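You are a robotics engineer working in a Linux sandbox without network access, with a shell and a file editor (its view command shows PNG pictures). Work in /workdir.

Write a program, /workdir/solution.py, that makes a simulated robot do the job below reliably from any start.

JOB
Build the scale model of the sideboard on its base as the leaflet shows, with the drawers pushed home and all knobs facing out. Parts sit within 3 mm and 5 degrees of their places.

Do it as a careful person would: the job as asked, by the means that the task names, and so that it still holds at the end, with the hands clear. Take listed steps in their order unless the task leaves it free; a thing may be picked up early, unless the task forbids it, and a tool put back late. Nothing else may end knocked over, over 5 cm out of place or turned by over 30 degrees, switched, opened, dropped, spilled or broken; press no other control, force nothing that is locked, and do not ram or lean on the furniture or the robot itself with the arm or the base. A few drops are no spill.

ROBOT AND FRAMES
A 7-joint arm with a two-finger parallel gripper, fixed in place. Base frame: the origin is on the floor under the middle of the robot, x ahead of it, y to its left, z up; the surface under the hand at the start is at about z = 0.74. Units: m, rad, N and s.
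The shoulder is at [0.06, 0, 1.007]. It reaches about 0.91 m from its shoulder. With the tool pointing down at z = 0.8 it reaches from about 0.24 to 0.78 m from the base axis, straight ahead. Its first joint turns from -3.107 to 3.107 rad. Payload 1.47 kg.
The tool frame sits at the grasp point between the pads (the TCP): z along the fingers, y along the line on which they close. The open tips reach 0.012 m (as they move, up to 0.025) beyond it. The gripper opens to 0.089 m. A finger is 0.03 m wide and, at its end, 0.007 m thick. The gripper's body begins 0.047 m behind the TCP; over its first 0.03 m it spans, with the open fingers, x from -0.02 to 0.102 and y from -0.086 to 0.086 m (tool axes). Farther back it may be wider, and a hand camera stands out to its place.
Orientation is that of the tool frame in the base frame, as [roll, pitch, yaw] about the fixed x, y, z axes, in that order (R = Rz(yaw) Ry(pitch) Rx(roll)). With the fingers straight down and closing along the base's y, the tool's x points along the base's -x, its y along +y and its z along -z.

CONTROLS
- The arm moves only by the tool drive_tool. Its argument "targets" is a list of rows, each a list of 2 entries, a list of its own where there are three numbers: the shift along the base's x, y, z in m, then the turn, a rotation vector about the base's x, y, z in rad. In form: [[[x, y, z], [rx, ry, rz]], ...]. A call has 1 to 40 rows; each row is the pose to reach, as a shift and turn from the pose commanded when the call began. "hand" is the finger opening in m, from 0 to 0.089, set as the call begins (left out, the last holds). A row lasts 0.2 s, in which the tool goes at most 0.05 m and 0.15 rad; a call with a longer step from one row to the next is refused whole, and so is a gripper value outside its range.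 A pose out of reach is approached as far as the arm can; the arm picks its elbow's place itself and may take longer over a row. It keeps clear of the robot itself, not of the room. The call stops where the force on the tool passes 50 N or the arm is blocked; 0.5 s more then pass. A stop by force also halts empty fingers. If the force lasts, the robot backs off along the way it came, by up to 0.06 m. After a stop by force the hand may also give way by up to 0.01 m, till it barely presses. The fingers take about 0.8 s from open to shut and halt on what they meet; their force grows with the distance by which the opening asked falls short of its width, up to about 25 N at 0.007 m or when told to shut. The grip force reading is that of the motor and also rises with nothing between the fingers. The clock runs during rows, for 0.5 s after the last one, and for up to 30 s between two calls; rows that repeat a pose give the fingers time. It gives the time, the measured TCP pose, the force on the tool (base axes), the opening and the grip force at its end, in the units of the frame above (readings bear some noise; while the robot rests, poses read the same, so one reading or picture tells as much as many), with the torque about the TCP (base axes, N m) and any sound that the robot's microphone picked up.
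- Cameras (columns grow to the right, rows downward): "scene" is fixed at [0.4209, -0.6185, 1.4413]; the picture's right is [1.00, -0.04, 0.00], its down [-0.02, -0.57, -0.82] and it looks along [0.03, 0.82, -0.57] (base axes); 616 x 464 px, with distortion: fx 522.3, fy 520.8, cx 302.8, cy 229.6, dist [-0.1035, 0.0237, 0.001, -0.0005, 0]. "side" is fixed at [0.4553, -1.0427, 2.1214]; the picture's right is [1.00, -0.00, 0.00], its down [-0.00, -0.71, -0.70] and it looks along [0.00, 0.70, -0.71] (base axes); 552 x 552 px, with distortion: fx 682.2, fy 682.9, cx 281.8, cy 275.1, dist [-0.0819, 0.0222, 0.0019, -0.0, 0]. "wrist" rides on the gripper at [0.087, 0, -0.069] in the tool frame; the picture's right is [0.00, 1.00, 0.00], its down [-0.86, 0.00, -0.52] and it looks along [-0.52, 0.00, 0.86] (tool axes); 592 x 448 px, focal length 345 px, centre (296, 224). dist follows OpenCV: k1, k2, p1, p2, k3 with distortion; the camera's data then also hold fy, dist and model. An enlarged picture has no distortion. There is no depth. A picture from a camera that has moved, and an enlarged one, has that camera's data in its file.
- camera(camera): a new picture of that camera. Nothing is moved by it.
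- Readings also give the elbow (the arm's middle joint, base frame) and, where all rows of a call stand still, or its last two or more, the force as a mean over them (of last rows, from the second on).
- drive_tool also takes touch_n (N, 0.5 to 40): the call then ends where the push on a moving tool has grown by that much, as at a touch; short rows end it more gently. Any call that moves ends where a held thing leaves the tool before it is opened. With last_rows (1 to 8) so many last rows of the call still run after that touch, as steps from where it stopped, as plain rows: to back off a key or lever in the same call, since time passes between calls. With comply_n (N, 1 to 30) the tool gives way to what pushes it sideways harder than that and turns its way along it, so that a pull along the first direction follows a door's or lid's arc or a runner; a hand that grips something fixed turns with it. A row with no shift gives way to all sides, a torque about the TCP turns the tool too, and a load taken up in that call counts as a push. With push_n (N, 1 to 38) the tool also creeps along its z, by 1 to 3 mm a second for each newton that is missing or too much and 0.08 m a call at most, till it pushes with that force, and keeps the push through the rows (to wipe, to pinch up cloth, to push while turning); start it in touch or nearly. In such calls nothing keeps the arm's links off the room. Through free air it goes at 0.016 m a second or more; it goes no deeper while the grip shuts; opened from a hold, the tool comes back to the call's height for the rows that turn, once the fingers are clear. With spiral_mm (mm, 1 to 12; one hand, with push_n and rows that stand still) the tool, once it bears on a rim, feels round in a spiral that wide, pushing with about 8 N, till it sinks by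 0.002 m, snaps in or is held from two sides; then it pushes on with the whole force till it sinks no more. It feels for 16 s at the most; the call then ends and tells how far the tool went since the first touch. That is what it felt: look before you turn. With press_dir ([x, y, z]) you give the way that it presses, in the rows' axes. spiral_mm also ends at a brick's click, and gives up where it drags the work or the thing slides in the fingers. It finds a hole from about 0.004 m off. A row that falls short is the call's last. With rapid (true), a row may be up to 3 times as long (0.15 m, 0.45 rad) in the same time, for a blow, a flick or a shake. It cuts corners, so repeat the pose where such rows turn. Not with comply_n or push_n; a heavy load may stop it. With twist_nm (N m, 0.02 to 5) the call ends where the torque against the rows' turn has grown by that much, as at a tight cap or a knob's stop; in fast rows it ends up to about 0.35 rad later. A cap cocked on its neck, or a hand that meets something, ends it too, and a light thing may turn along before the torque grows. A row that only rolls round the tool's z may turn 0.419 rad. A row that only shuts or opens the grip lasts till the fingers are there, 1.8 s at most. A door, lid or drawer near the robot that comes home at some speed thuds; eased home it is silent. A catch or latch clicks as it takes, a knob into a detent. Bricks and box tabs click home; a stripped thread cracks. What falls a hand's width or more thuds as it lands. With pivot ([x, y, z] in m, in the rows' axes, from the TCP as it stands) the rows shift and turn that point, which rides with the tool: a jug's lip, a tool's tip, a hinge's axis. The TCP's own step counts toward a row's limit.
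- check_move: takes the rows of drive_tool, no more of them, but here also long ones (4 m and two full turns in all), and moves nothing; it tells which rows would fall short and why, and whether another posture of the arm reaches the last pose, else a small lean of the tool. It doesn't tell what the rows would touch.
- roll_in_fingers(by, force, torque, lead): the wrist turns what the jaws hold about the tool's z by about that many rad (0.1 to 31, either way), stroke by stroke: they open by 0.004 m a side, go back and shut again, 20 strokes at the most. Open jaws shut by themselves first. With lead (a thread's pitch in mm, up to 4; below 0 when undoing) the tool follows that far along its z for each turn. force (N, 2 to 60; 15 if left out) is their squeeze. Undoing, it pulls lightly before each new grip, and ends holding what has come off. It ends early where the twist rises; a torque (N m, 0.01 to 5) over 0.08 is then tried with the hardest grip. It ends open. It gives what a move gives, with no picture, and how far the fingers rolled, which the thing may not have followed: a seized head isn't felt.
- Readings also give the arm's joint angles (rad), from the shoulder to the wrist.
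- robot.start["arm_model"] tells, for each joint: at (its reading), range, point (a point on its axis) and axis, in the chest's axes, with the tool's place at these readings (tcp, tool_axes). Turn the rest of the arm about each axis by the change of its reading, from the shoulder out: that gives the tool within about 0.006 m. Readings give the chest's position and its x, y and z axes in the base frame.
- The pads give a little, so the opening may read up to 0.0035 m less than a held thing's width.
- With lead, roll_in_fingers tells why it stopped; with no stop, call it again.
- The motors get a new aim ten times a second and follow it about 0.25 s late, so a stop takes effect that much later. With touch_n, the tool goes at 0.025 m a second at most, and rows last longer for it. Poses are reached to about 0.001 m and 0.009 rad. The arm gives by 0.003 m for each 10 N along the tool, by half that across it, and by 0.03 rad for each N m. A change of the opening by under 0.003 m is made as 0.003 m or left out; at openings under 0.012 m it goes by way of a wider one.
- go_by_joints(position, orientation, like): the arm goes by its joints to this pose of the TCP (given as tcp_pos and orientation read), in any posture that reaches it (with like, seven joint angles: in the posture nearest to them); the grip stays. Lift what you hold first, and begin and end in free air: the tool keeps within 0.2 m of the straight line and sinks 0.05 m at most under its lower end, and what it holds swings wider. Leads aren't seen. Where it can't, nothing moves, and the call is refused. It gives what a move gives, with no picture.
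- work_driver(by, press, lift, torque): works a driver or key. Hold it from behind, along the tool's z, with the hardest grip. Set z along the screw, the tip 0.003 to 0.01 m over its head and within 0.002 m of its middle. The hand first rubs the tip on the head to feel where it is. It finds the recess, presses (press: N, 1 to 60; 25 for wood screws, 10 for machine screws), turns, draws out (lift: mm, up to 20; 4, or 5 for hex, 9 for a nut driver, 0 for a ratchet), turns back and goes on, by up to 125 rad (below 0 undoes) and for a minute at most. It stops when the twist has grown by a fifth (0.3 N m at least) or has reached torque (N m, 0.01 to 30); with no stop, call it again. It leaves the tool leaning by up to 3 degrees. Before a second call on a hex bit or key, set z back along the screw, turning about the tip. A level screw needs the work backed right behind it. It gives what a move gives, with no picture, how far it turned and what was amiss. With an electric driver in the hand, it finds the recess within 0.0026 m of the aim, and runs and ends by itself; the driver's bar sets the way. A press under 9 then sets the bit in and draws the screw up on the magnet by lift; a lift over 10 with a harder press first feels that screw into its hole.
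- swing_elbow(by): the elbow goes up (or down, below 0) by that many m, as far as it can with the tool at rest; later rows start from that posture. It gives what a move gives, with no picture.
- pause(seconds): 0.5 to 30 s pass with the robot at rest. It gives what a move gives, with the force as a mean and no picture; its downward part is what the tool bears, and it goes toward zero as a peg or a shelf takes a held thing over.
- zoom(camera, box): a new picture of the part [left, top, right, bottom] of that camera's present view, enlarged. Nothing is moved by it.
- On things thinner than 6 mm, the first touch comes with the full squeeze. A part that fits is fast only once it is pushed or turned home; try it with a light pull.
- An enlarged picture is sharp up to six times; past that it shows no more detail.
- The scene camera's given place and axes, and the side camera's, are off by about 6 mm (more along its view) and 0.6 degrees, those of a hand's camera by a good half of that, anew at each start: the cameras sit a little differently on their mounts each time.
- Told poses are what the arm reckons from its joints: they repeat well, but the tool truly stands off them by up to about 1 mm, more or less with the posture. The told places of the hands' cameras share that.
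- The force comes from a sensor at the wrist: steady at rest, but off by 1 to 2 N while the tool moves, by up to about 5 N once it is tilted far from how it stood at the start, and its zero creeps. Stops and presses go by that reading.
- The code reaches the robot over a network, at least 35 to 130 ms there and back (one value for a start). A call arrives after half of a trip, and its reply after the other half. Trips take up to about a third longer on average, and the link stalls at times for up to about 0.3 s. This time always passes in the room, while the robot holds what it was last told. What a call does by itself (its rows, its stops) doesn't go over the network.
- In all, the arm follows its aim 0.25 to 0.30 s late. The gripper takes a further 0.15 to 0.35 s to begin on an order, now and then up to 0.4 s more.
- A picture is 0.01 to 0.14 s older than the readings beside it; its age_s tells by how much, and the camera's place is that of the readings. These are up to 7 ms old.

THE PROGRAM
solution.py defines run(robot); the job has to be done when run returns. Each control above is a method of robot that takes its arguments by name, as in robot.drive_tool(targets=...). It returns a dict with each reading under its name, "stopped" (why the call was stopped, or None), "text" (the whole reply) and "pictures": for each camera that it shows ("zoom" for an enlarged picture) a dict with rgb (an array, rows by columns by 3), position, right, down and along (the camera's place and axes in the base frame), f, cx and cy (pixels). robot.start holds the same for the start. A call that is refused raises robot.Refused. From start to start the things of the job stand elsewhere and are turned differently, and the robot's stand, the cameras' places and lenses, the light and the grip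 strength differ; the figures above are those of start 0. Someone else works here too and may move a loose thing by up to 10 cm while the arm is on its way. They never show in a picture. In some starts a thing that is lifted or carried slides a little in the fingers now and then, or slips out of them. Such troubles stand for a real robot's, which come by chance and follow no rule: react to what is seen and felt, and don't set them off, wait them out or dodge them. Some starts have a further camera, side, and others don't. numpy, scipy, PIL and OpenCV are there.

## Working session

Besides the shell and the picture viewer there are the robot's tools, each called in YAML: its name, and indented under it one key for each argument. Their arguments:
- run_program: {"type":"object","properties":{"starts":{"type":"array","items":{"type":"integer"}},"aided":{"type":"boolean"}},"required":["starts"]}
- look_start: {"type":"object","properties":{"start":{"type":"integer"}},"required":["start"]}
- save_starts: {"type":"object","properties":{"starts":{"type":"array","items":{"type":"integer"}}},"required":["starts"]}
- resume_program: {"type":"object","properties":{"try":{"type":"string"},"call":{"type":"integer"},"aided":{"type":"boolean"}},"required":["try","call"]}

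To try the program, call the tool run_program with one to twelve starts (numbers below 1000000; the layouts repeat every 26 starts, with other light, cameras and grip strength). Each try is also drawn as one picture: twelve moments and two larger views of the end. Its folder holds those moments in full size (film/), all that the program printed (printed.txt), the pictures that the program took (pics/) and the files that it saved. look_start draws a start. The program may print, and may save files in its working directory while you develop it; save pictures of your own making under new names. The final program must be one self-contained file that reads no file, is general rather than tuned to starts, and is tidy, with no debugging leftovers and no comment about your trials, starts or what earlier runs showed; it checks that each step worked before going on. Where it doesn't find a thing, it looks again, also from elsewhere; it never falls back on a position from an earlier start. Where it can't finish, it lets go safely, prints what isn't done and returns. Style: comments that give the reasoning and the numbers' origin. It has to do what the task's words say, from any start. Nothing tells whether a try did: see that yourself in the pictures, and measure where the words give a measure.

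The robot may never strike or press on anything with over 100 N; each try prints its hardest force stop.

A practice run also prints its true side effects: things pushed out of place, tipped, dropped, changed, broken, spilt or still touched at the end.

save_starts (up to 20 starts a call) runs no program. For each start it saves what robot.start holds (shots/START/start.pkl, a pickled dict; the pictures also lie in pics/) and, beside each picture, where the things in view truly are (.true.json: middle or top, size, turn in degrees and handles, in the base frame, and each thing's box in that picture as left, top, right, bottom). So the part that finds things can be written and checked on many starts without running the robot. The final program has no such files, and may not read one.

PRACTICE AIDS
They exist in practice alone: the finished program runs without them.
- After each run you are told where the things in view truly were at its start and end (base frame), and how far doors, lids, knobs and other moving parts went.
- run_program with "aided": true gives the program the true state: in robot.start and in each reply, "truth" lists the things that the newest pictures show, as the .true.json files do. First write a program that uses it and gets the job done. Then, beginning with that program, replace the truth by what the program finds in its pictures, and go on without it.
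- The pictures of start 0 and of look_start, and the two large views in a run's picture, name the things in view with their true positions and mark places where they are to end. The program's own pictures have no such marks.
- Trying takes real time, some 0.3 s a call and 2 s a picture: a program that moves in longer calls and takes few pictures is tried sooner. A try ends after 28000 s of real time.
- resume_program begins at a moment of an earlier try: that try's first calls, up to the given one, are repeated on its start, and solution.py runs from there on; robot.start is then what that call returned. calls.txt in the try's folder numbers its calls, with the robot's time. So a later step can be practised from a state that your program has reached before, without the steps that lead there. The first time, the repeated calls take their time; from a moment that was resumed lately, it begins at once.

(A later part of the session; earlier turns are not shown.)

```bash
cd /workdir && ls && wc -l src/*.py && cat build.sh
```

```text
build.sh
dev
log.txt
mont.py
pics
runs
shots
solution.py
src
start0
v
   260 src/a_geom.py
   384 src/b_vision.py
   277 src/c_arm.py
   216 src/d_kit.py
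   340 src/e_bench.py
   628 src/f_job.py
  2105 total
#!/bin/bash
cd /workdir
python3 - "$@" <<'PY'
import glob,sys
parts=[open(f).read().strip('\n') for f in sorted(glob.glob('src/*.py'))]
if len(sys.argv)==1: parts=['\n'.join(l for l in p.split('\n') if not l.endswith('# DEV')) for p in parts]
parts+=[open(f).read() for f in sys.argv[1:]]
open('solution.py','w').write('\n\n\n'.join(parts)+'\n')
PY
python3 -c "import solution"
```

```bash
cd /workdir && cat src/a_geom.py src/c_arm.py
```

```text
"""Builds the scale model of the sideboard as its leaflet shows.

Every part is known as a set of boxes. A part is located by laying the edges of those boxes
over the edges in the hand camera's pictures: where it lies, again just before the fingers
close, in the hand over its place, and once more when it has been let go. The same boxes keep
the hand clear of everything on the bench. Parts go in by touch, and the depth that they reach
tells whether they are seated.

Lengths are in mm and poses are 4 x 4 matrices; metres appear only in the calls to the robot.
The model's frame stands on the middle of its base: x to the right as seen from the front,
y to the back, z up. The front is the side that faces the robot, as the leaflet does.
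"""
import contextlib
import functools
import itertools

import cv2
import numpy as np
from scipy.spatial import cKDTree
from scipy.spatial.transform import Rotation

TABLE = 740.0
X, Y, Z = np.eye(3)


class Trouble(Exception):
    """A step did not work out; the message says which and how."""


# ---------------------------------------------------------------------------- poses

def pose(shift=(0, 0, 0), turn=(0, 0, 0)):
    """A pose from a shift and a rotation vector."""
    result = np.eye(4)
    result[:3, :3] = Rotation.from_rotvec(turn).as_matrix()
    result[:3, 3] = shift
    return result


def spin(axis, degrees):
    return pose(turn=np.radians(degrees) * np.asarray(axis, float))


def inverse(frame):
    return np.linalg.inv(frame)


def apply(frame, points):
    return np.asarray(points, float) @ frame[:3, :3].T + frame[:3, 3]


def shifted(frame, shift):
    """The pose moved along the robot's axes."""
    return pose(shift) @ frame


def turn_of(frame):
    return Rotation.from_matrix(frame[:3, :3]).as_rotvec()


def angle_between(first, second):
    return np.degrees(np.linalg.norm(turn_of(first @ inverse(second))))


def distance(first, second):
    return np.linalg.norm(first[:3, 3] - second[:3, 3])


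def turned(frame, point, axis, degrees):
    """The pose turned about an axis through a point."""
    return pose(point) @ spin(axis, degrees) @ pose(-point) @ frame


def line(start, goal, step):
    """Poses along a straight line, up to step apart and within the 0.15 rad that a row may turn."""
    turn = turn_of(goal @ inverse(start))
    count = int(np.ceil(max(distance(goal, start) / step, np.linalg.norm(turn) / 0.14, 1)))
    return [pose(start[:3, 3] + share * (goal - start)[:3, 3], share * turn) @ pose(turn=turn_of(start))
            for share in np.arange(1, count + 1) / count]


def heading(vector):
    return np.degrees(np.arctan2(vector[1], vector[0]))


def wrapped(degrees):
    return (degrees + 180.0) % 360.0 - 180.0


# ---------------------------------------------------------------------------- shapes

def block(x, y, z, chamfer=0.2, upright_chamfer=None):
    """A box; each extent is a width about zero or a pair of limits.

    Edges that are not chamfered are rounded by about 0.2 mm. A chamfer of None marks a box
    that only stands in for a round thing and has no edges to look for.
    """
    limits = np.array([sorted(e) if np.ndim(e) else (-e / 2, e / 2) for e in (x, y, z)], float)
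    return limits[:, 0], limits[:, 1], chamfer, chamfer if upright_chamfer is None else upright_chamfer


class Solids:
    """Boxes somewhere in the room, as things that hide others or stand in the way."""

    def __init__(self, axes=(), centres=(), halves=()):
        self.axes = np.reshape(axes, (-1, 3, 3))
        self.centres = np.reshape(centres, (-1, 3))
        self.halves = np.reshape(halves, (-1, 3))

    @classmethod
    def of(cls, blocks):
        low, high = (np.array([b[k] for b in blocks]) for k in (0, 1))
        return cls([np.eye(3)] * len(low), (low + high) / 2, (high - low) / 2)

    def __add__(self, other):
        return Solids(np.r_[self.axes, other.axes], np.r_[self.centres, other.centres],
                      np.r_[self.halves, other.halves])

    def at(self, frame):
        return Solids(frame[:3, :3] @ self.axes, apply(frame, self.centres), self.halves)

    def grown(self, margin):
        return Solids(self.axes, self.centres, self.halves + margin)

    def corners(self):
        signs = np.array(list(itertools.product((-1, 1), repeat=3)))
        return self.centres[:, None] + np.einsum("mij,mkj->mki", self.axes, self.halves[:, None] * signs)

    def span(self, direction):
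        """The least and the greatest coordinate along a direction."""
        along = self.corners() @ direction
        return along.min(), along.max()

    def local(self, points):
        """The points in the frame of each box, by box and point."""
        return (points[None] - self.centres[:, None]) @ self.axes

    def contain(self, points):
        return (np.abs(self.local(points)) <= self.halves[:, None]).all(2).any(0)

    def hide(self, points, eyes):
        """For each point, whether a box cuts the line from it to the eye."""
        start = self.local(points)
        way = self.local(np.atleast_2d(eyes)) - start
        way[np.abs(way) < 1e-9] = 1e-9
        first, second = ((s * self.halves[:, None] - start) / way for s in (-1, 1))
        enter, leave = np.minimum(first, second).max(2), np.maximum(first, second).min(2)
        return ((enter < leave) & (leave > 0) & (enter < 1)).any(0)

    def gap(self, other, enough=60.0):
        """The least gap between the two sets, from their separating axes; below 0 they overlap."""
        between = other.centres[None] - self.centres[:, None]
        radii = np.linalg.norm(self.halves, axis=1)[:, None] + np.linalg.norm(other.halves, axis=1)
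        i, j = np.nonzero(np.linalg.norm(between, axis=2) - radii < enough)
        if not len(i):
            return enough
        mine, theirs = self.axes[i].transpose(0, 2, 1), other.axes[j].transpose(0, 2, 1)
        crossed = np.cross(mine[:, :, None], theirs[:, None]).reshape(-1, 9, 3)
        length = np.linalg.norm(crossed, axis=2, keepdims=True)
        crossed = np.where(length > 1e-3, crossed / np.maximum(length, 1e-3), mine[:, :1])
        axes = np.concatenate([mine, theirs, crossed], axis=1)
        apart = (np.abs(axes @ between[i, j, :, None]) - np.abs(axes @ self.axes[i]) @ self.halves[i, :, None]
                 - np.abs(axes @ other.axes[j]) @ other.halves[j, :, None])
        return min(enough, apart.max(1).min())


class Shape:
    """A rigid thing made of boxes, with points spread along its outer edges.

    Holes are sunk into it and marks are painted on it; both only add edges.
    """

    def __init__(self, blocks, holes=(), marks=(), spacing=3.0):
        self.solids = Solids.of(blocks)
        filled, hollow = Solids.of([*blocks, *marks]), Solids.of(holes)
        quadrants = np.array(list(itertools.product((-1, 1), repeat=2)))
        found = {}
        for low, high, *chamfers in [*blocks, *holes, *marks]:
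            for axis in range(3 if chamfers[0] is not None else 0):
                across = np.delete(np.eye(3), axis, axis=0)
                length, chamfer = high[axis] - low[axis], chamfers[axis == 2]
                count = max(2, round(length / spacing))
                for quadrant in quadrants if length > 0.5 else ():
                    points = np.tile(np.where(quadrant @ across > 0, high, low), (count, 1))
                    points[:, axis] = low[axis] + chamfer + (length - 2 * chamfer) * (np.arange(count) + 0.5) / count
                    # An outer edge has wood in just one of the four quadrants round it.
                    probes = points + 0.1 * (quadrants @ across)[:, None]
                    wood = np.array([filled.contain(p) & ~hollow.contain(p) for p in probes])
                    for k in np.flatnonzero(wood.sum(0) == 1):
                        normals = -quadrants[wood[:, k].argmax()][:, None] * across
                        found[tuple(points[k].round(1))] = (points[k], np.eye(3)[axis], normals, chamfer, length)
        self.points, self.tangents, self.normals, self.chamfers, lengths = map(np.array, zip(*found.values()))
        # Short edges fix what long ones leave free, so they must not be outvoted.
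        self.weights = np.minimum(1.0, np.sqrt(12.0 / lengths))

    @classmethod
    def joined(cls, members):
        """Several shapes, each with its pose, to be fitted as one."""
        whole = cls.__new__(cls)
        whole.solids = sum((shape.solids.at(frame) for shape, frame in members), Solids())
        whole.points = np.concatenate([apply(frame, shape.points) for shape, frame in members])
        whole.tangents = np.concatenate([shape.tangents @ frame[:3, :3].T for shape, frame in members])
        whole.normals = np.concatenate([shape.normals @ frame[:3, :3].T for shape, frame in members])
        whole.chamfers = np.concatenate([shape.chamfers for shape, _ in members])
        whole.weights = np.concatenate([shape.weights for shape, _ in members])
        return whole


class Thing:
    """A shape at a pose in the robot's frame."""

    def __init__(self, shape, frame):
        self.shape, self.frame = shape, frame

    def solids(self):
        return self.shape.solids.at(self.frame)


def solids_of(things):
    return sum((thing.solids() for thing in things), Solids())


# ---------------------------------------------------------------------------- the hand

WIDEST = 89.0
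# The camera's nominal mount in the tool frame: columns are its right, down and along.
MOUNT = pose((86.7, 0, -69.3), (0, -np.arcsin(0.517), 0)) @ spin(Z, 90)


def tip_reach(opening):
    """How far the tips lie beyond the TCP: the fingers swing on 55 mm links (fitted by touch)."""
    return np.sqrt(55.0 ** 2 - (opening / 2 - 10) ** 2) - 30.0


def fingers(opening):
    """Pads, their backing, knuckles and links in the tool frame, from pictures of the hand."""
    tip, blocks = tip_reach(opening), []
    for side in (-1, 1):
        for width, thickness, near, far in ((30, 7, 0, 38), (17, 13, 7, 50), (26, 20, 36, 55), (24, 36, 46, 60),
                                            (24, min(50, 86.5 - opening / 2), 58, 110)):
            blocks.append(block(width, (side * opening / 2, side * (opening / 2 + thickness)), (tip - far, tip - near)))
    return Solids.of(blocks)


# Palm, gripper with wrist, and the camera on its bracket.
HAND_BODY = Solids.of([block(46, 100, (-85, -47)), block((-60, 45), 100, (-290, -85)), block((45, 112), 50, (-140, -47))])


def hand(opening):
    return fingers(opening) + HAND_BODY


def touching(tool, way, opening, solids):
    """The tool, moved along the way to where its fingers, coming from afar, first touch the solids."""
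    tool = shifted(tool, -150 * way)
    for _ in range(80):
        tool = shifted(tool, way * max(0.0, fingers(opening).at(tool).gap(solids)))
    return tool


# ---------------------------------------------------------------------------- the arm

OUT_OF_REACH = "out of reach"


class Kinematics:
    """The arm's joints, from the model that the robot gives at the start."""

    def __init__(self, start):
        model, chest = start["arm_model"], np.eye(4)
        chest[:3, :3] = np.transpose(start["chest axes"])
        chest[:3, 3] = 1000 * np.array(start["chest position"])
        self.zero, self.limits = np.array(model["at"]), np.array(model["range"])
        self.points = apply(chest, 1000 * np.array(model["point"]))
        self.axes = np.array(model["axis"]) @ chest[:3, :3].T
        self.axes /= np.linalg.norm(self.axes, axis=1, keepdims=True)
        self.tool = chest @ pose(1000 * np.array(model["tcp"]),
                                 Rotation.from_matrix(np.transpose(model["tool_axes"])).as_rotvec())
        self.shoulder = self.points[1]
        # The sixth joint can be as far from the shoulder as the straight arm is long. It lies
        # behind the TCP and off the tool's axis, on the side that the last joint turns it to.
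        self.length = np.linalg.norm(self.points[3] - self.shoulder) + np.linalg.norm(self.points[5] - self.points[3])
        wrist = apply(inverse(self.tool), self.points[5])
        self.behind, self.aside = -wrist[2], np.hypot(*wrist[:2])

    def spare_reach(self, tool):
        """How much further the arm could stretch with the tool at this pose."""
        shoulder = apply(inverse(tool), self.shoulder)
        return self.length - np.hypot(np.hypot(*shoulder[:2]) - self.aside, shoulder[2] + self.behind)

    def within_reach(self, tool):
        """The pose, drawn in towards the robot as far as is needed to reach it."""
        inward = (self.shoulder - tool[:3, 3]) * (1, 1, 0)
        for share in np.arange(0, 0.6, 0.004):
            if self.spare_reach(shifted(tool, share * inward)) > 3:
                break
        return shifted(tool, share * inward)

    def forward(self, angles):
        turns = Rotation.from_rotvec(self.axes * (angles - self.zero)[:, None]).as_matrix()
        frame, link, points, axes = np.eye(4), np.eye(4), [], []
        for point, axis, turn in zip(self.points, self.axes, turns):
            points.append(apply(frame, point))
            axes.append(frame[:3, :3] @ axis)
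            link[:3, :3], link[:3, 3] = turn, point - turn @ point
            frame = frame @ link
        return frame @ self.tool, np.array(points), np.array(axes)

    def polar(self, tool):
        """Bearing and radius about the first joint, height, then the tool's roll and lean.

        A roll of 0 has the camera on the far side. The last joint follows the roll, and cannot
        pass through 180 degrees, where the camera faces the robot.
        """
        out = tool[:3, 3] - self.shoulder
        relative = spin(Z, -heading(out)) @ tool @ spin(X, 180)
        lean = np.cross(Z, relative[:3, 2])
        lean *= np.arccos(np.clip(relative[2, 2], -1, 1)) / (np.linalg.norm(lean) + 1e-12)
        roll = heading((pose(turn=-lean) @ relative)[:3, 0])
        return np.array([heading(out), np.hypot(*out[:2]), tool[2, 3], roll, *np.degrees(lean[:2])])

    def from_polar(self, polar):
        bearing, radius, height, roll, *lean = polar
        return (pose((*self.shoulder[:2], height)) @ spin(Z, bearing) @ pose((radius, 0, 0), np.radians([*lean, 0]))
                @ spin(Z, roll) @ spin(X, 180))

    def posture(self, tool):
        """Joint angles for the pose with the elbow straight up, or None."""
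        if self.spare_reach(tool) < 2:
            return None
        bearing, _, _, roll, *_ = self.polar(tool)
        angles, free = np.array([np.radians(bearing), 0.2, 0, 1.5, 0, 1.3, -np.radians(roll)]), [0, 1, 3, 4, 5, 6]
        for _ in range(40):
            reached, points, axes = self.forward(angles)
            # A radian is weighed as 300 mm, about the length of the hand.
            error = np.r_[tool[:3, 3] - reached[:3, 3], 300 * turn_of(tool @ inverse(reached))]
            if np.linalg.norm(error) < 0.3:
                inside = (angles > self.limits[:, 0] + 0.05) & (angles < self.limits[:, 1] - 0.05)
                return angles if inside.all() else None
            slope = np.r_[np.cross(axes, reached[:3, 3] - points).T, 300 * axes.T][:, free]
            step = slope.T @ np.linalg.solve(slope @ slope.T + 25 * np.eye(6), error)
            angles[free] += step * min(1.0, 0.5 / np.abs(step).max())
        return None

    def strain(self, tool):
        """0 for an easy pose; it grows near the limits of reach and roll and with a straight wrist."""
        angles = self.posture(tool)
        if angles is None or abs(angles[6]) > 2.85:
            return np.inf
        return (max(0.0, 1 - self.spare_reach(tool) / 15) + 2 * max(0.0, abs(angles[6]) - 2.3)
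                + 8 * max(0.0, 0.35 - angles[5]) + max(0.0, abs(angles[4]) - 1.2))


class Arm:
    """Moves the hand and takes its pictures.

    Poses are kept in the frame that the camera's told pose implies: that reading has no noise,
    while the TCP's reading has a small steady offset from it and some noise.
    """

    def __init__(self, robot):
        self.robot, self.joints, self.camera = robot, Kinematics(robot.start), Camera(robot, "wrist")
        # The reading has 0.15 mm of noise; its offset may be 0.7 mm and the mount's 3 mm.
        self.bias, self.normal, self.right = np.zeros(3), np.diag(np.repeat([0.15 / 0.7, 0.15 / 3], 3) ** 2), np.zeros(6)
        self.read(robot.start)
        self.anchor(robot.start["pictures"]["wrist"])

    def read(self, reply):
        self.reading = pose(1000 * np.array(reply["tcp_pos"]), Rotation.from_euler("xyz", reply["orientation"]).as_rotvec())
        self.at = shifted(self.reading, self.bias)
        self.opening = 1000 * reply["gripper_width"]
        self.angles = np.array(reply["joint angles"])
        self.force = np.array(reply["contact_force"])

    def anchor(self, picture):
        """Takes the pose at which the picture was taken as the one that the next rows start from.

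        The reading's offset stays put in the room and the mount's turns with the tool, so least
        squares over all pictures tell them apart.
        """
        tool = told_camera(picture) @ inverse(MOUNT)
        rows = np.c_[np.eye(3), tool[:3, :3]]
        self.normal += rows.T @ rows
        self.right += rows.T @ (tool - self.reading)[:3, 3]
        self.bias, mount = np.linalg.solve(self.normal, self.right).reshape(2, 3)
        self.at = self.aim = tool @ pose(-mount)

    def look(self, points=()):
        """A view of the hand camera, enlarged to the points."""
        picture = self.camera.picture(self.at @ MOUNT, points, 12.0)
        self.anchor(picture)
        return View(picture, self.camera.lens, fingers(self.opening).grown(0.7).at(self.at))

    def solids(self):
        """The hand, and the links as bars 130 mm thick: what the arm hides from the fixed cameras."""
        points = self.joints.forward(self.angles)[1]
        whole = hand(self.opening).at(self.at)
        for start, end in itertools.pairwise([points[1] - 300 * Z, points[1], points[3], points[5]]):
            axes = np.linalg.qr(np.c_[end - start, X, Y])[0]
            whole += Solids(axes, (start + end) / 2, (np.linalg.norm(end - start) / 2 + 50, 65, 65))
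        return whole

    def follow(self, path, **options):
        """Drives through the poses; gives the reason if the robot stops on the way."""
        path = list(path)
        while path:
            rows = []
            # A call has 40 rows at most, and a rotation vector is only clear below half a turn.
            while path and len(rows) < 40 and angle_between(path[0], self.aim) < 170:
                last = path.pop(0)
                rows.append([((last[:3, 3] - self.aim[:3, 3]) / 1000).tolist(), turn_of(last @ inverse(self.aim)).tolist()])
            reply = self.robot.drive_tool(targets=rows, **options)
            self.read(reply)
            if reply["stopped"] or OUT_OF_REACH in reply["text"]:
                self.aim = self.at
                if "left the tool" in (reply["stopped"] or ""):
                    raise Trouble("the part slipped out of the fingers")
                return reply["stopped"] or OUT_OF_REACH
            self.aim = last
        return None

    def go(self, goal, step=45.0, **options):
        """A straight move; the repeated last row lets the arm, which follows late, come to rest."""
        return self.follow(line(self.aim, goal, step) + [goal], **options)

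    def feel(self, goal, force=5.0):
        """A straight move that ends at a touch; gives how far short of the goal it ended.

        A stop takes effect 0.25 s late, so the first and last 9 mm, where touches are due, go at
        7.5 mm/s. 5 N is well above the sensor's error of 2 N and too little to shift a held part.
        """
        way = goal[:3, 3] - self.aim[:3, 3]
        way /= np.linalg.norm(way)
        rows = line(self.aim, goal, 1.5)
        rows = rows[:6] + rows[6:-6][2::3] + rows[6:][-6:]
        if not self.follow(rows + [goal], touch_n=force):
            return 0.0
        left = max(0.0, (goal - self.at)[:3, 3] @ way)
        self.aim = shifted(goal, -left * way)
        return left

    def rub(self, path, force, **options):
        """Follows the path while pressing down; the first rows give the force time to build up."""
        self.follow([self.aim] * 3 + path, push_n=force, press_dir=[0, 0, -1], **options)
        self.aim = self.at

    def grip(self, opening):
        self.follow([self.aim], hand=opening / 1000)

    def rise(self, height):
        """Goes straight up, as far as the arm's reach allows."""
        path = [self.aim]
        for rise in np.arange(40, height + 40 - self.aim[2, 3], 40):
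            path += line(path[-1], self.joints.within_reach(shifted(self.aim, rise * Z)), 48.0)
        self.follow(path)

    def unfold(self):
        """Goes by the joints, high over the bench, into the posture with the elbow up and the camera on the far side."""
        bearing = self.joints.polar(self.aim)[0]
        self.rise(TABLE + 420)
        for limit, radius in itertools.product((70, 35, 0), (520, 440)):
            goal = self.joints.from_polar([np.clip(bearing, -limit, limit), radius, TABLE + 460, 0, 0, 0])
            try:
                self.read(self.robot.go_by_joints(
                    position=(goal[:3, 3] / 1000).tolist(), like=self.joints.posture(goal).tolist(),
                    orientation=Rotation.from_matrix(goal[:3, :3]).as_euler("xyz").tolist()))
            except self.robot.Refused:
                continue
            self.aim = self.at
            return

    def routes(self, goal):
        """Ways to the goal: up, round the first joint and down; the low and direct ones first."""
        first, last = self.joints.polar(self.aim), self.joints.polar(goal)
        for rise, radius in sorted(itertools.product(range(0, 330, 20), (2000, 520, 400)),
                                   key=lambda way: way[0] + 60 * (way[1] < 2000) + 30 * (way[1] < 500)):
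            corners = [first]
            for end, inward in ((first, False), (first, True), (last, True), (last, False)):
                corner = end.copy()
                corner[2] = max(first[2], last[2]) + rise
                corner[1] = min(end[1], radius) if inward else end[1]
                corners.append(corner)
            corners.append(last)
            path = [self.aim]
            for start, end in zip(corners, corners[1:]):
                change = np.abs(end - start)
                length = np.linalg.norm([np.radians(change[0]) * max(start[1], end[1]), change[1], change[2]])
                turn = abs((end - start)[0] + (end - start)[3]) + np.hypot(*change[4:])
                count = int(np.ceil(max(length / 42, turn / 7.5) - 0.01))
                for k in range(1, count + 1):
                    between = self.joints.within_reach(self.joints.from_polar(start + (end - start) * k / count))
                    path += line(path[-1], between, 48.0)
                # A repeated row keeps the arm, which follows late, from cutting the corner.
                path += path[-1:] * (count > 0)
            yield path + line(path[-1], goal, 48.0)

    def free_route(self, goal, body, obstacles):
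        ends = [(end, body.at(end).gap(obstacles)) for end in (self.aim, goal)]

        def clear(tool):
            # 20 mm covers tracking and the obstacles' uncertainty; less will do right over the ends.
            needed = min([20.0] + [gap - 1.5 + 0.5 * np.linalg.norm((tool - end)[:2, 3]) for end, gap in ends])
            return body.at(tool).gap(obstacles, 25.0) > needed

        for path in self.routes(goal):
            if all(clear(tool) for start, end in itertools.pairwise(path) for tool in line(start, end, 22.0)):
                return path[1:]
        raise Trouble("there is no free way for the hand")

    def travel(self, goal, obstacles, load=None, opening=None):
        """Goes to the goal through free air, with the load (in the tool frame) clear of everything."""
        body, options = hand(self.opening) + (load or Solids()), {}
        if opening is not None:
            body, options = body + fingers(opening), {"hand": opening / 1000}
        # The elbow wanders, as the third joint shows, until the first joint is at its end.
        for wound_up in (load is None and abs(self.angles[2]) > 0.7, True):
            if wound_up:
                self.unfold()
            stopped = self.follow(self.free_route(goal, body, obstacles), **options)
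            if stopped != OUT_OF_REACH:
                break
        if stopped:
            raise Trouble(f"the arm stopped on its way: {stopped}")

    def view_poses(self, point, away, obstacles, rolls=(0, 45, -45, 90, -90, 135, -135), slants=(0, 15, 31, -15, -30)):
        """Poses from which the camera sees the point; the easy ones, and those listed early, first."""
        options = []
        for (rank, slant), (order, roll) in itertools.product(enumerate(slants), enumerate(rolls)):
            upright = spin(Z, heading(point - self.joints.shoulder) + roll) @ spin(X, 180)
            tool = upright @ spin(Y, np.degrees(np.arcsin(-MOUNT[0, 2])) - slant)
            tool = shifted(tool, point - apply(tool @ MOUNT, (0, 0, away)))
            if hand(WIDEST).at(tool).gap(obstacles) > 20:
                options.append((0.3 * rank + 0.05 * order + self.joints.strain(tool), tool))
        tools = [tool for cost, tool in sorted(options, key=lambda option: option[0]) if cost < np.inf]
        if not tools:
            raise Trouble("the camera cannot get over the spot")
        return tools
```

```bash
cd /workdir && cat src/f_job.py | sed -n 1,340p
```

```text
# ---------------------------------------------------------------------------- planning

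def way_out(tool):
    """The steepest way up that runs along the pads."""
    way = Z - tool[2, 1] * tool[:3, 1]
    return way / np.linalg.norm(way)


class Move:
    """A part, the grasp on it, and the pose in which it is to be let go at a place."""

    def __init__(self, part, grasp, place, goal, cost, raising=None):
        self.part, self.grasp, self.place, self.goal, self.cost, self.raising = part, grasp, place, goal, cost, raising
        self.tool, self.opening, self.depth = grasp.tool, grasp.opening, grasp.depth
        if raising:
            self.tool, self.opening = inverse(part.frame) @ raising.path[0], Raising.OPENING


class Raising:
    """The tool's path as one pad takes a lying board by an edge and swings it up about the opposite one.

    It ends with the open fingers round the edge; shutting them brings the board to the pose in frame.
    From a flat surface the pad has only the edge's end face to bear on, so it presses the board's
    foot against a stop, slide mm away. Where it can pass under the edge, no stop is needed.
    """

    # With this opening, a lean of 5 degrees keeps the other finger above the board.
    OPENING, FLAT, UNDER = 50.0, 5.0, 35.0

    def __init__(self, frame, grasp, lean, last_lean, slide=0.0):
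        up, normal = frame[:3, :3] @ grasp.up, frame[:3, 1] * np.sign(frame[2, 1])
        axis, slope, aside = np.cross(up, normal), np.degrees(np.arctan2(up[2], normal[2])), self.OPENING / 2 - 2
        edge = apply(frame, grasp.point) - 2 * normal
        foot, self.flat = edge - (grasp.lever + slide) * up, lean == self.FLAT

        def tool(angle, radius, lean, depth):
            beside = shifted(frame @ grasp.tool, aside * normal + (grasp.depth - depth) * up)
            contact = foot + radius * spin(axis, angle - slope)[:3, :3] @ up
            return shifted(turned(beside, edge, axis, 90 - lean - slope), contact - edge)

        # The pad starts 4 mm off the edge. On the way it presses 4 mm towards the stop, which gives.
        depth, press = (-0.6, 4.0) if self.flat else (6.0, 0.0)
        last = max(slope, 90 - last_lean - np.degrees(aside / (grasp.lever - grasp.depth / 2)))
        self.path = [tool(slope, grasp.lever + slide + 4, lean, depth)]
        self.path += line(self.path[0], tool(slope, grasp.lever - press / 2, lean, depth), 4.0)
        for share in np.linspace(0, 1, 21)[1:]:
            self.path.append(tool(slope + share * (last - slope), grasp.lever - press * (1 + share) / 2,
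                                  lean + share * (last_lean - lean), depth))
        self.frame = turned(shifted(frame, -(slide + press) * up), foot - press * up, axis, 90 - last_lean - slope)
        self.path += line(self.path[-1], self.frame @ grasp.tool, 4.0)


class Drag:
    """A part, the tool's pose on it as the fingertips bear on it, and the pose that it is dragged to."""

    def __init__(self, part, tool, opening, end):
        self.part, self.tool, self.opening, self.end, self.depth = part, inverse(part.frame) @ tool, opening, end, 5.0


def toppled(part):
    """The part's pose once nothing props it up: on the bench, on the face that is lowest now."""
    # A door that lies on its knob stays as it is.
    if part.solids().span(Z)[0] < TABLE + 1 and part.solids().span(Z)[1] < TABLE + 16 and part.kind is DOOR:
        return part.frame
    ups = np.r_[part.frame[:3, :3].T, -part.frame[:3, :3].T]
    up = ups[np.argmax(ups[:, 2] / np.tile(part.kind.size, 2))]
    turn = pose(turn=Rotation.align_vectors([Z], [up])[0].as_rotvec()) @ pose(turn=turn_of(part.frame))
    return pose(part.frame[:3, 3] * (1, 1, 0)) @ resting(part.kind.body, turn)


@contextlib.contextmanager
def supposing(part, frame):
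    """Lets the planner see the part at another pose for a while."""
    kept, part.frame = part.frame, frame
    try:
        yield
    finally:
        part.frame = kept


class Planner:
    """Works out, without moving, how the hand can bring a part to its place."""

    def __init__(self, joints, bench):
        self.joints, self.bench = joints, bench

    def effort(self, tool, openings, obstacles, way=-Z, stroke=0.0):
        """What it costs the hand to come to this pose along the way and to leave it upwards."""
        # Leaning by more than about 65 degrees, the wrist would come down to the bench.
        if tool[2, 2] > -0.4 or min(map(self.joints.spare_reach, (tool, shifted(tool, -way * (stroke + 20))))) < 2:
            return np.inf
        body, least = sum((fingers(opening) for opening in openings), HAND_BODY), 5.0
        for shift in (0 * Z, 10 * way_out(tool), 25 * way_out(tool), -way * stroke / 2):
            least = body.at(shifted(tool, shift)).gap(obstacles, least)
            if least < 0.6:
                return np.inf
        return 0.3 * max(0.0, 3 - least) + self.joints.strain(tool)

    def effort_at(self, place, tool, grasp, obstacles):
        """The least effort of delivering to the place, and how far short of it the part is let go."""
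        for short in place.shorts:
            effort = self.effort(shifted(tool, -short * place.way), (grasp.width, grasp.release), obstacles,
                                 place.way, place.stroke - short)
            if effort < np.inf:
                break
        return effort, short

    def stops(self, part):
        """The low things near a board against which it can be raised."""
        return [thing for thing in self.bench.holders + self.bench.parts
                if thing is not part and not thing.seated and (thing in self.bench.holders or thing.kind in (PLANK, DRAWER))
                and thing.solids().gap(part.solids(), 250.0) < 250]

    def slide_to_stop(self, part, grasp):
        """How far a flat board has to slide away from the grasp to stand squarely at a stop, or None."""
        up, stops = part.frame[:3, :3] @ grasp.up, self.stops(part)
        middle, steps = apply(part.frame, grasp.point) - grasp.lever * up, np.arange(-3.0, 45.0)
        hits = [solids_of(stops).contain(middle + side * np.cross(up, Z) - steps[:, None] * up) for side in (-20, 20)]
        if not all(hit.any() for hit in hits):
            return None
        slides = [steps[hit.argmax()] for hit in hits]
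        there = part.kind.body.solids.at(shifted(part.frame, -np.mean(slides) * up))
        # 6 mm between the two probes is a skew of 9 degrees, which the push straightens out.
        if np.ptp(slides) > 6 or there.gap(solids_of(stops)) < -9 or there.gap(self.bench.obstacles(part, *stops)) < -1.5:
            return None
        return max(0.0, np.mean(slides) - 0.5)

    def raising(self, part, grasp, obstacles):
        """The least effort of raising a board into the grasp, and the way to do it."""
        up, best = part.frame[:3, :3] @ grasp.up, (np.inf, None)
        # The edge must not be the lower one, and the board's foot must be about level.
        if not grasp.lever or not -0.04 < up[2] < 0.75 or abs(np.cross(up, part.frame[:3, 1])[2]) > 0.26:
            return best
        ways = [Raising(part.frame, grasp, Raising.UNDER, Raising.UNDER)]
        slide = self.slide_to_stop(part, grasp) if abs(part.frame[2, 1]) > 0.998 else None
        if slide is not None:
            ways += [Raising(part.frame, grasp, Raising.FLAT, last_lean, slide) for last_lean in (35.0, 15.0)]
        for way in ways:
            # The tip that slides on the surface is checked 2 mm above it.
            effort = 0.0 if part.kind.body.solids.at(way.frame).gap(obstacles) > -8 else np.inf
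            for tool in way.path[::4] + way.path[-1:]:
                if effort < np.inf:
                    effort = max(effort, self.effort(shifted(tool, 2.0 * way.flat * Z), (Raising.OPENING,), obstacles))
            best = min(best, (2 + effort, way), key=lambda option: option[0])
        return best

    def direct(self, parts, places, limit=np.inf):
        """The easiest move of one of the parts to one of the places, or None."""
        best = None
        for part in parts if places else ():
            obstacles = self.bench.obstacles(part)
            for grasp in itertools.takewhile(lambda grasp: grasp.cost < limit, part.kind.grasps):
                taking, raising = self.effort(part.frame @ grasp.tool, (grasp.width, grasp.opening), obstacles), None
                if taking == np.inf:
                    taking, raising = self.raising(part, grasp, obstacles)
                for place, turn in itertools.product(places if taking < limit else (), part.kind.alike):
                    cost = grasp.cost + taking + place.cost
                    if cost < limit:
                        cost += self.effort_at(place, place.frame @ turn @ grasp.closed, grasp, obstacles)[0]
                    if cost < limit:
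                        best, limit = Move(part, grasp, place, place.frame @ turn, cost, raising), cost
        return best

    def cost_from(self, part, frame, places, limit):
        """What it would cost to move the part on to one of the places if it lay at this pose."""
        with supposing(part, frame):
            move = self.direct([part], places, limit)
        return move.cost if move else np.inf

    def stages(self, kind):
        """Places where a part can be set down to be taken anew, in groups, the handiest first."""
        for holder in self.bench.holders:
            spots = [holder.frame @ spot for spot in holder.kind.spots if kind in holder.kind.kinds]
            free = [spot for spot in spots if all(np.linalg.norm((spot - part.frame)[:2, 3]) > 12 for part in self.bench.parts)]
            for rests in ([UPRIGHT], kind.sideways) if free else ():
                yield [Place(kind, shifted(spot @ spin(Z, turn) @ rest, (resting(kind.shape, rest) - resting(kind.shape))[:3, 3]),
                             -Z, 18, holder=holder) for spot, turn, rest in itertools.product(free, (0, 180), rests)]
        for rest in kind.rests:
            middles = itertools.islice(self.bench.bare_spots(np.linalg.norm(kind.size) / 2 + 8), 8)
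            yield [Place(kind, pose(middle) @ spin(Z, turn) @ resting(kind.shape, rest), -Z, 8, (0, 5))
                   for middle, turn in itertools.product(middles, range(0, 360, 45))]

    def berths(self, part):
        """Poses in which a board lies on the bench with one of its edges squarely 10 mm before a stop."""
        flat = toppled(part)
        for stop in self.stops(part) if part.kind.sideways else ():
            for side, edge in itertools.product(range(0, 360, 90), repeat=2):
                frame = spin(Z, heading(stop.frame[:3, 0]) + side)
                out, along = frame[:3, :2].T
                turn = wrapped(heading(out) - heading(flat[:3, 0]) + edge)
                away = stop.solids().span(out)[1] + 10 + part.kind.size[2 * (edge % 180 > 0)] / 2
                low, high = stop.solids().span(along)
                for offset in np.linspace(low + 28, high - 28, int((high - low) / 36)) if abs(turn) < 110 else ():
                    yield pose(away * out + offset * along + flat[2, 3] * Z) @ spin(Z, turn) @ pose(turn=turn_of(flat))

    def drag_to(self, part, end):
        """The straight drag to this pose, or None if something is in the way."""
        others, frames = solids_of(self.bench.things(part)), line(part.frame, end, 10.0)
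        room = min(part.solids().gap(others) - 1.0, 4.0)
        with supposing(part, end):
            free = part.shape.solids.at(toppled(part)).gap(others) > 0 and self.bench.inside(end[:3, 3]) > 25
        if free and all(part.shape.solids.at(frame).gap(others, 5.0) > room for frame in frames):
            # To turn a board, the two tips stand well apart.
            opening = 50.0 * (angle_between(part.frame, end) > 5)
            changes = [frames[k] @ inverse(part.frame) for k in np.linspace(0, len(frames) - 1, 5).astype(int)]
            tool = self.press_on(part, part.frame[:3, 3], -Z, opening, changes)
            return None if tool is None else Drag(part, tool, opening, end)
        return None

    def drag(self, part, places, limit):
        """The first drag on the shortest way to where the part can go straight to one of the places, or None."""
        ways = [(self.bench.base.frame @ spin(Z, angle))[:3, 0] for angle in range(-90, 270, 45)]
        shifts = [length * way for length in (30, 45, 65, 90, 120, 160) for way in ways]

        def first_drags():
            for shift in shifts:
                drag = self.drag_to(part, shifted(part.frame, shift))
                if drag:
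                    yield drag, shifted(toppled(part), shift), shift / np.linalg.norm(shift)

        drags = []
        for drag, frame, way in first_drags():
            # It must also do if the part lags 10 mm behind the fingers.
            if self.cost_from(part, shifted(frame, -10 * way), places, limit) < limit:
                return drag
            drags.append((drag, frame))
        others = solids_of(self.bench.things(part))
        berths = [berth for berth in self.berths(part) if part.shape.solids.at(berth).gap(others) > 4
                  and self.cost_from(part, berth, places, limit) < limit]
        if distance(toppled(part), part.frame) < 1.5:
            drags.insert(0, (None, part.frame))
        for drag, frame in drags:
            with supposing(part, frame):
                for berth in sorted(berths, key=lambda berth: distance(berth, frame) + angle_between(berth, frame)):
                    onward = self.drag_to(part, berth)
                    if onward:
                        return drag or onward
        return None

    def press_on(self, part, point, way, opening, changes):
        """The easiest pose in which the fingertips, coming along the way towards the point, meet
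        the part, and from which the hand is free to make the changes of pose; or None."""
        obstacles, best, limit = self.bench.obstacles(part).grown(1.5), None, np.inf
        # Open fingers may lean only so that both tips touch.
        for lean, turn, axis in itertools.product((0, -15, 15, -30, 30), range(0, 360, 90), (Y,) if opening else (X, Y)):
            tool = spin(Z, heading(part.frame[:3, 0]) + turn) @ spin(X, 180) @ spin(axis, lean)
            corners = fingers(opening).at(tool).corners().reshape(-1, 3)
            tip = corners[corners[:, 2] < corners[:, 2].min() + 0.5].mean(0)
            tool = touching(shifted(tool, point - tip), way, opening, part.solids())
            cost = abs(lean) / 20 + (axis is Y)
            for change in [np.eye(4), *changes]:
                if cost < limit:
                    cost += self.effort(change @ tool, (opening,), obstacles)
            if cost < limit:
                best, limit = tool, cost
        return best

    def next_step(self, parts, place):
        """A move to the place, or else a move or a drag that leads towards one; None if there is none.

        The hand turns a part by a quarter turn at most, so one that has fallen over may take several moves.
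        """
        goals, step = [place], self.direct(parts, [place])
        for stages in self.stages(place.kind) if step is None else ():
            for stage in stages:
                stage.cost = 1 + self.cost_from(parts[0], stage.frame, goals, 3.0 if stage.frame[2, 2] > 0.9 else 20.0)
            goals += [stage for stage in stages if stage.cost < np.inf]
            step = self.direct(parts, stages)
            if step:
                break
        if step:
            return step
        drags = filter(None, (self.drag(part, goals, 3.0 if place.kind is PLANK else 20.0) for part in parts))
        return min(drags, key=lambda drag: distance(drag.part.frame, drag.end), default=None)


# ---------------------------------------------------------------------------- the job

class Builder:
    """Picks parts up and puts them in their places."""

    def __init__(self, arm, bench):
        self.arm, self.bench, self.planner = arm, bench, Planner(arm.joints, bench)
        # The part in the hand, the grasp on it, its pose in the tool frame and where it came from.
        self.part = self.grasp = self.held = self.origin = None

    def holding(self):
        return self.part is not None and abs(self.arm.opening - self.grasp.width) < 2.0

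    # ------------------------------------------------------------------------ seeing

    def look_round(self, part, place, frame):
        """Views of the part, at about this pose, and its place; also the hand's error against the place.

        The arm's own idea of its pose is off by up to 1 mm, differently in each posture, and the
        fixed cameras' by as much. So each view is first shifted to agree with the things round
        the place. The fixed cameras matter: the hand's camera sees a pinched board edge on.
        """
        points = (part.shape.solids.at(frame) + part.shape.solids.at(place.frame)).corners()
        guides = [place.holder] if place.holder else [self.bench.base] + [
            wall for wall in self.bench.parts if wall.seated and wall.kind in (END, DIVIDER)]
        guide = Shape.joined([(thing.shape, inverse(place.frame) @ thing.frame) for thing in guides])
        blockers = self.bench.obstacles(part, *guides) + part.shape.solids.at(frame)
        views, errors = [self.arm.look(points)] + self.bench.watch(points), []
        for view in views:
            fit = refine([view], guide, place.frame, leeway(1, 1, 0.3, 0.03, 0.03, 0.15), blockers)
            errors.append(place.frame @ inverse(fit.frame) if fit.score > 0.6 else np.eye(4))
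            view.told = errors[-1] @ view.told
        views[0].robot = views[0].robot.at(errors[0])
        return views, errors[0]

    def look_in_hand(self, place):
        """Measures how the part sits between the pads; gives the shift of the place, as the arm reckons."""
        part = self.part
        if not self.holding():
            raise Trouble(f"the {part.kind.name} has left the fingers")
        views, error = self.look_round(part, place, self.arm.at @ self.held)
        tool, others = error @ self.arm.at, self.bench.obstacles(part)
        pivot = tool @ pose((tip_reach(self.grasp.width) - self.grasp.depth / 2) * Z)
        spread = leeway(1.0, 0.7, 1.0, 0.7, 1.0, 0.7)
        fit = refine(views, part.shape, tool @ self.held, spread, others, pivot)
        # Between flat pads it can only slide along them and turn about their normal.
        for span, turn, step in ((10, 15, 1.0), (26, 60, 2.0)):
            if step == 1.0 or fit.score < 0.7:
                slid = locate(views, part.shape, tool @ self.held, leeway(span, 0, span, 0, turn, 0), step * spread,
                              others, pivot, step)
                fit = slid if slid.score > fit.score + 0.03 else fit
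        if fit.score < 0.55:
            raise Trouble(f"the {part.kind.name} does not sit in the hand as it should")
        self.held = inverse(tool) @ fit.frame
        return inverse(error)

    def come_over(self, step):
        """Goes over the step's part and measures it from there; gives whether it lies as was planned for."""
        arm, part, before = self.arm, step.part, step.part.frame
        tool = before @ step.tool
        hover = arm.joints.within_reach(shifted(tool, (step.depth + 35) * way_out(tool)))
        stations = [hover]
        if part.kind is PLANK:
            # Its ends are out of sight from the middle.
```

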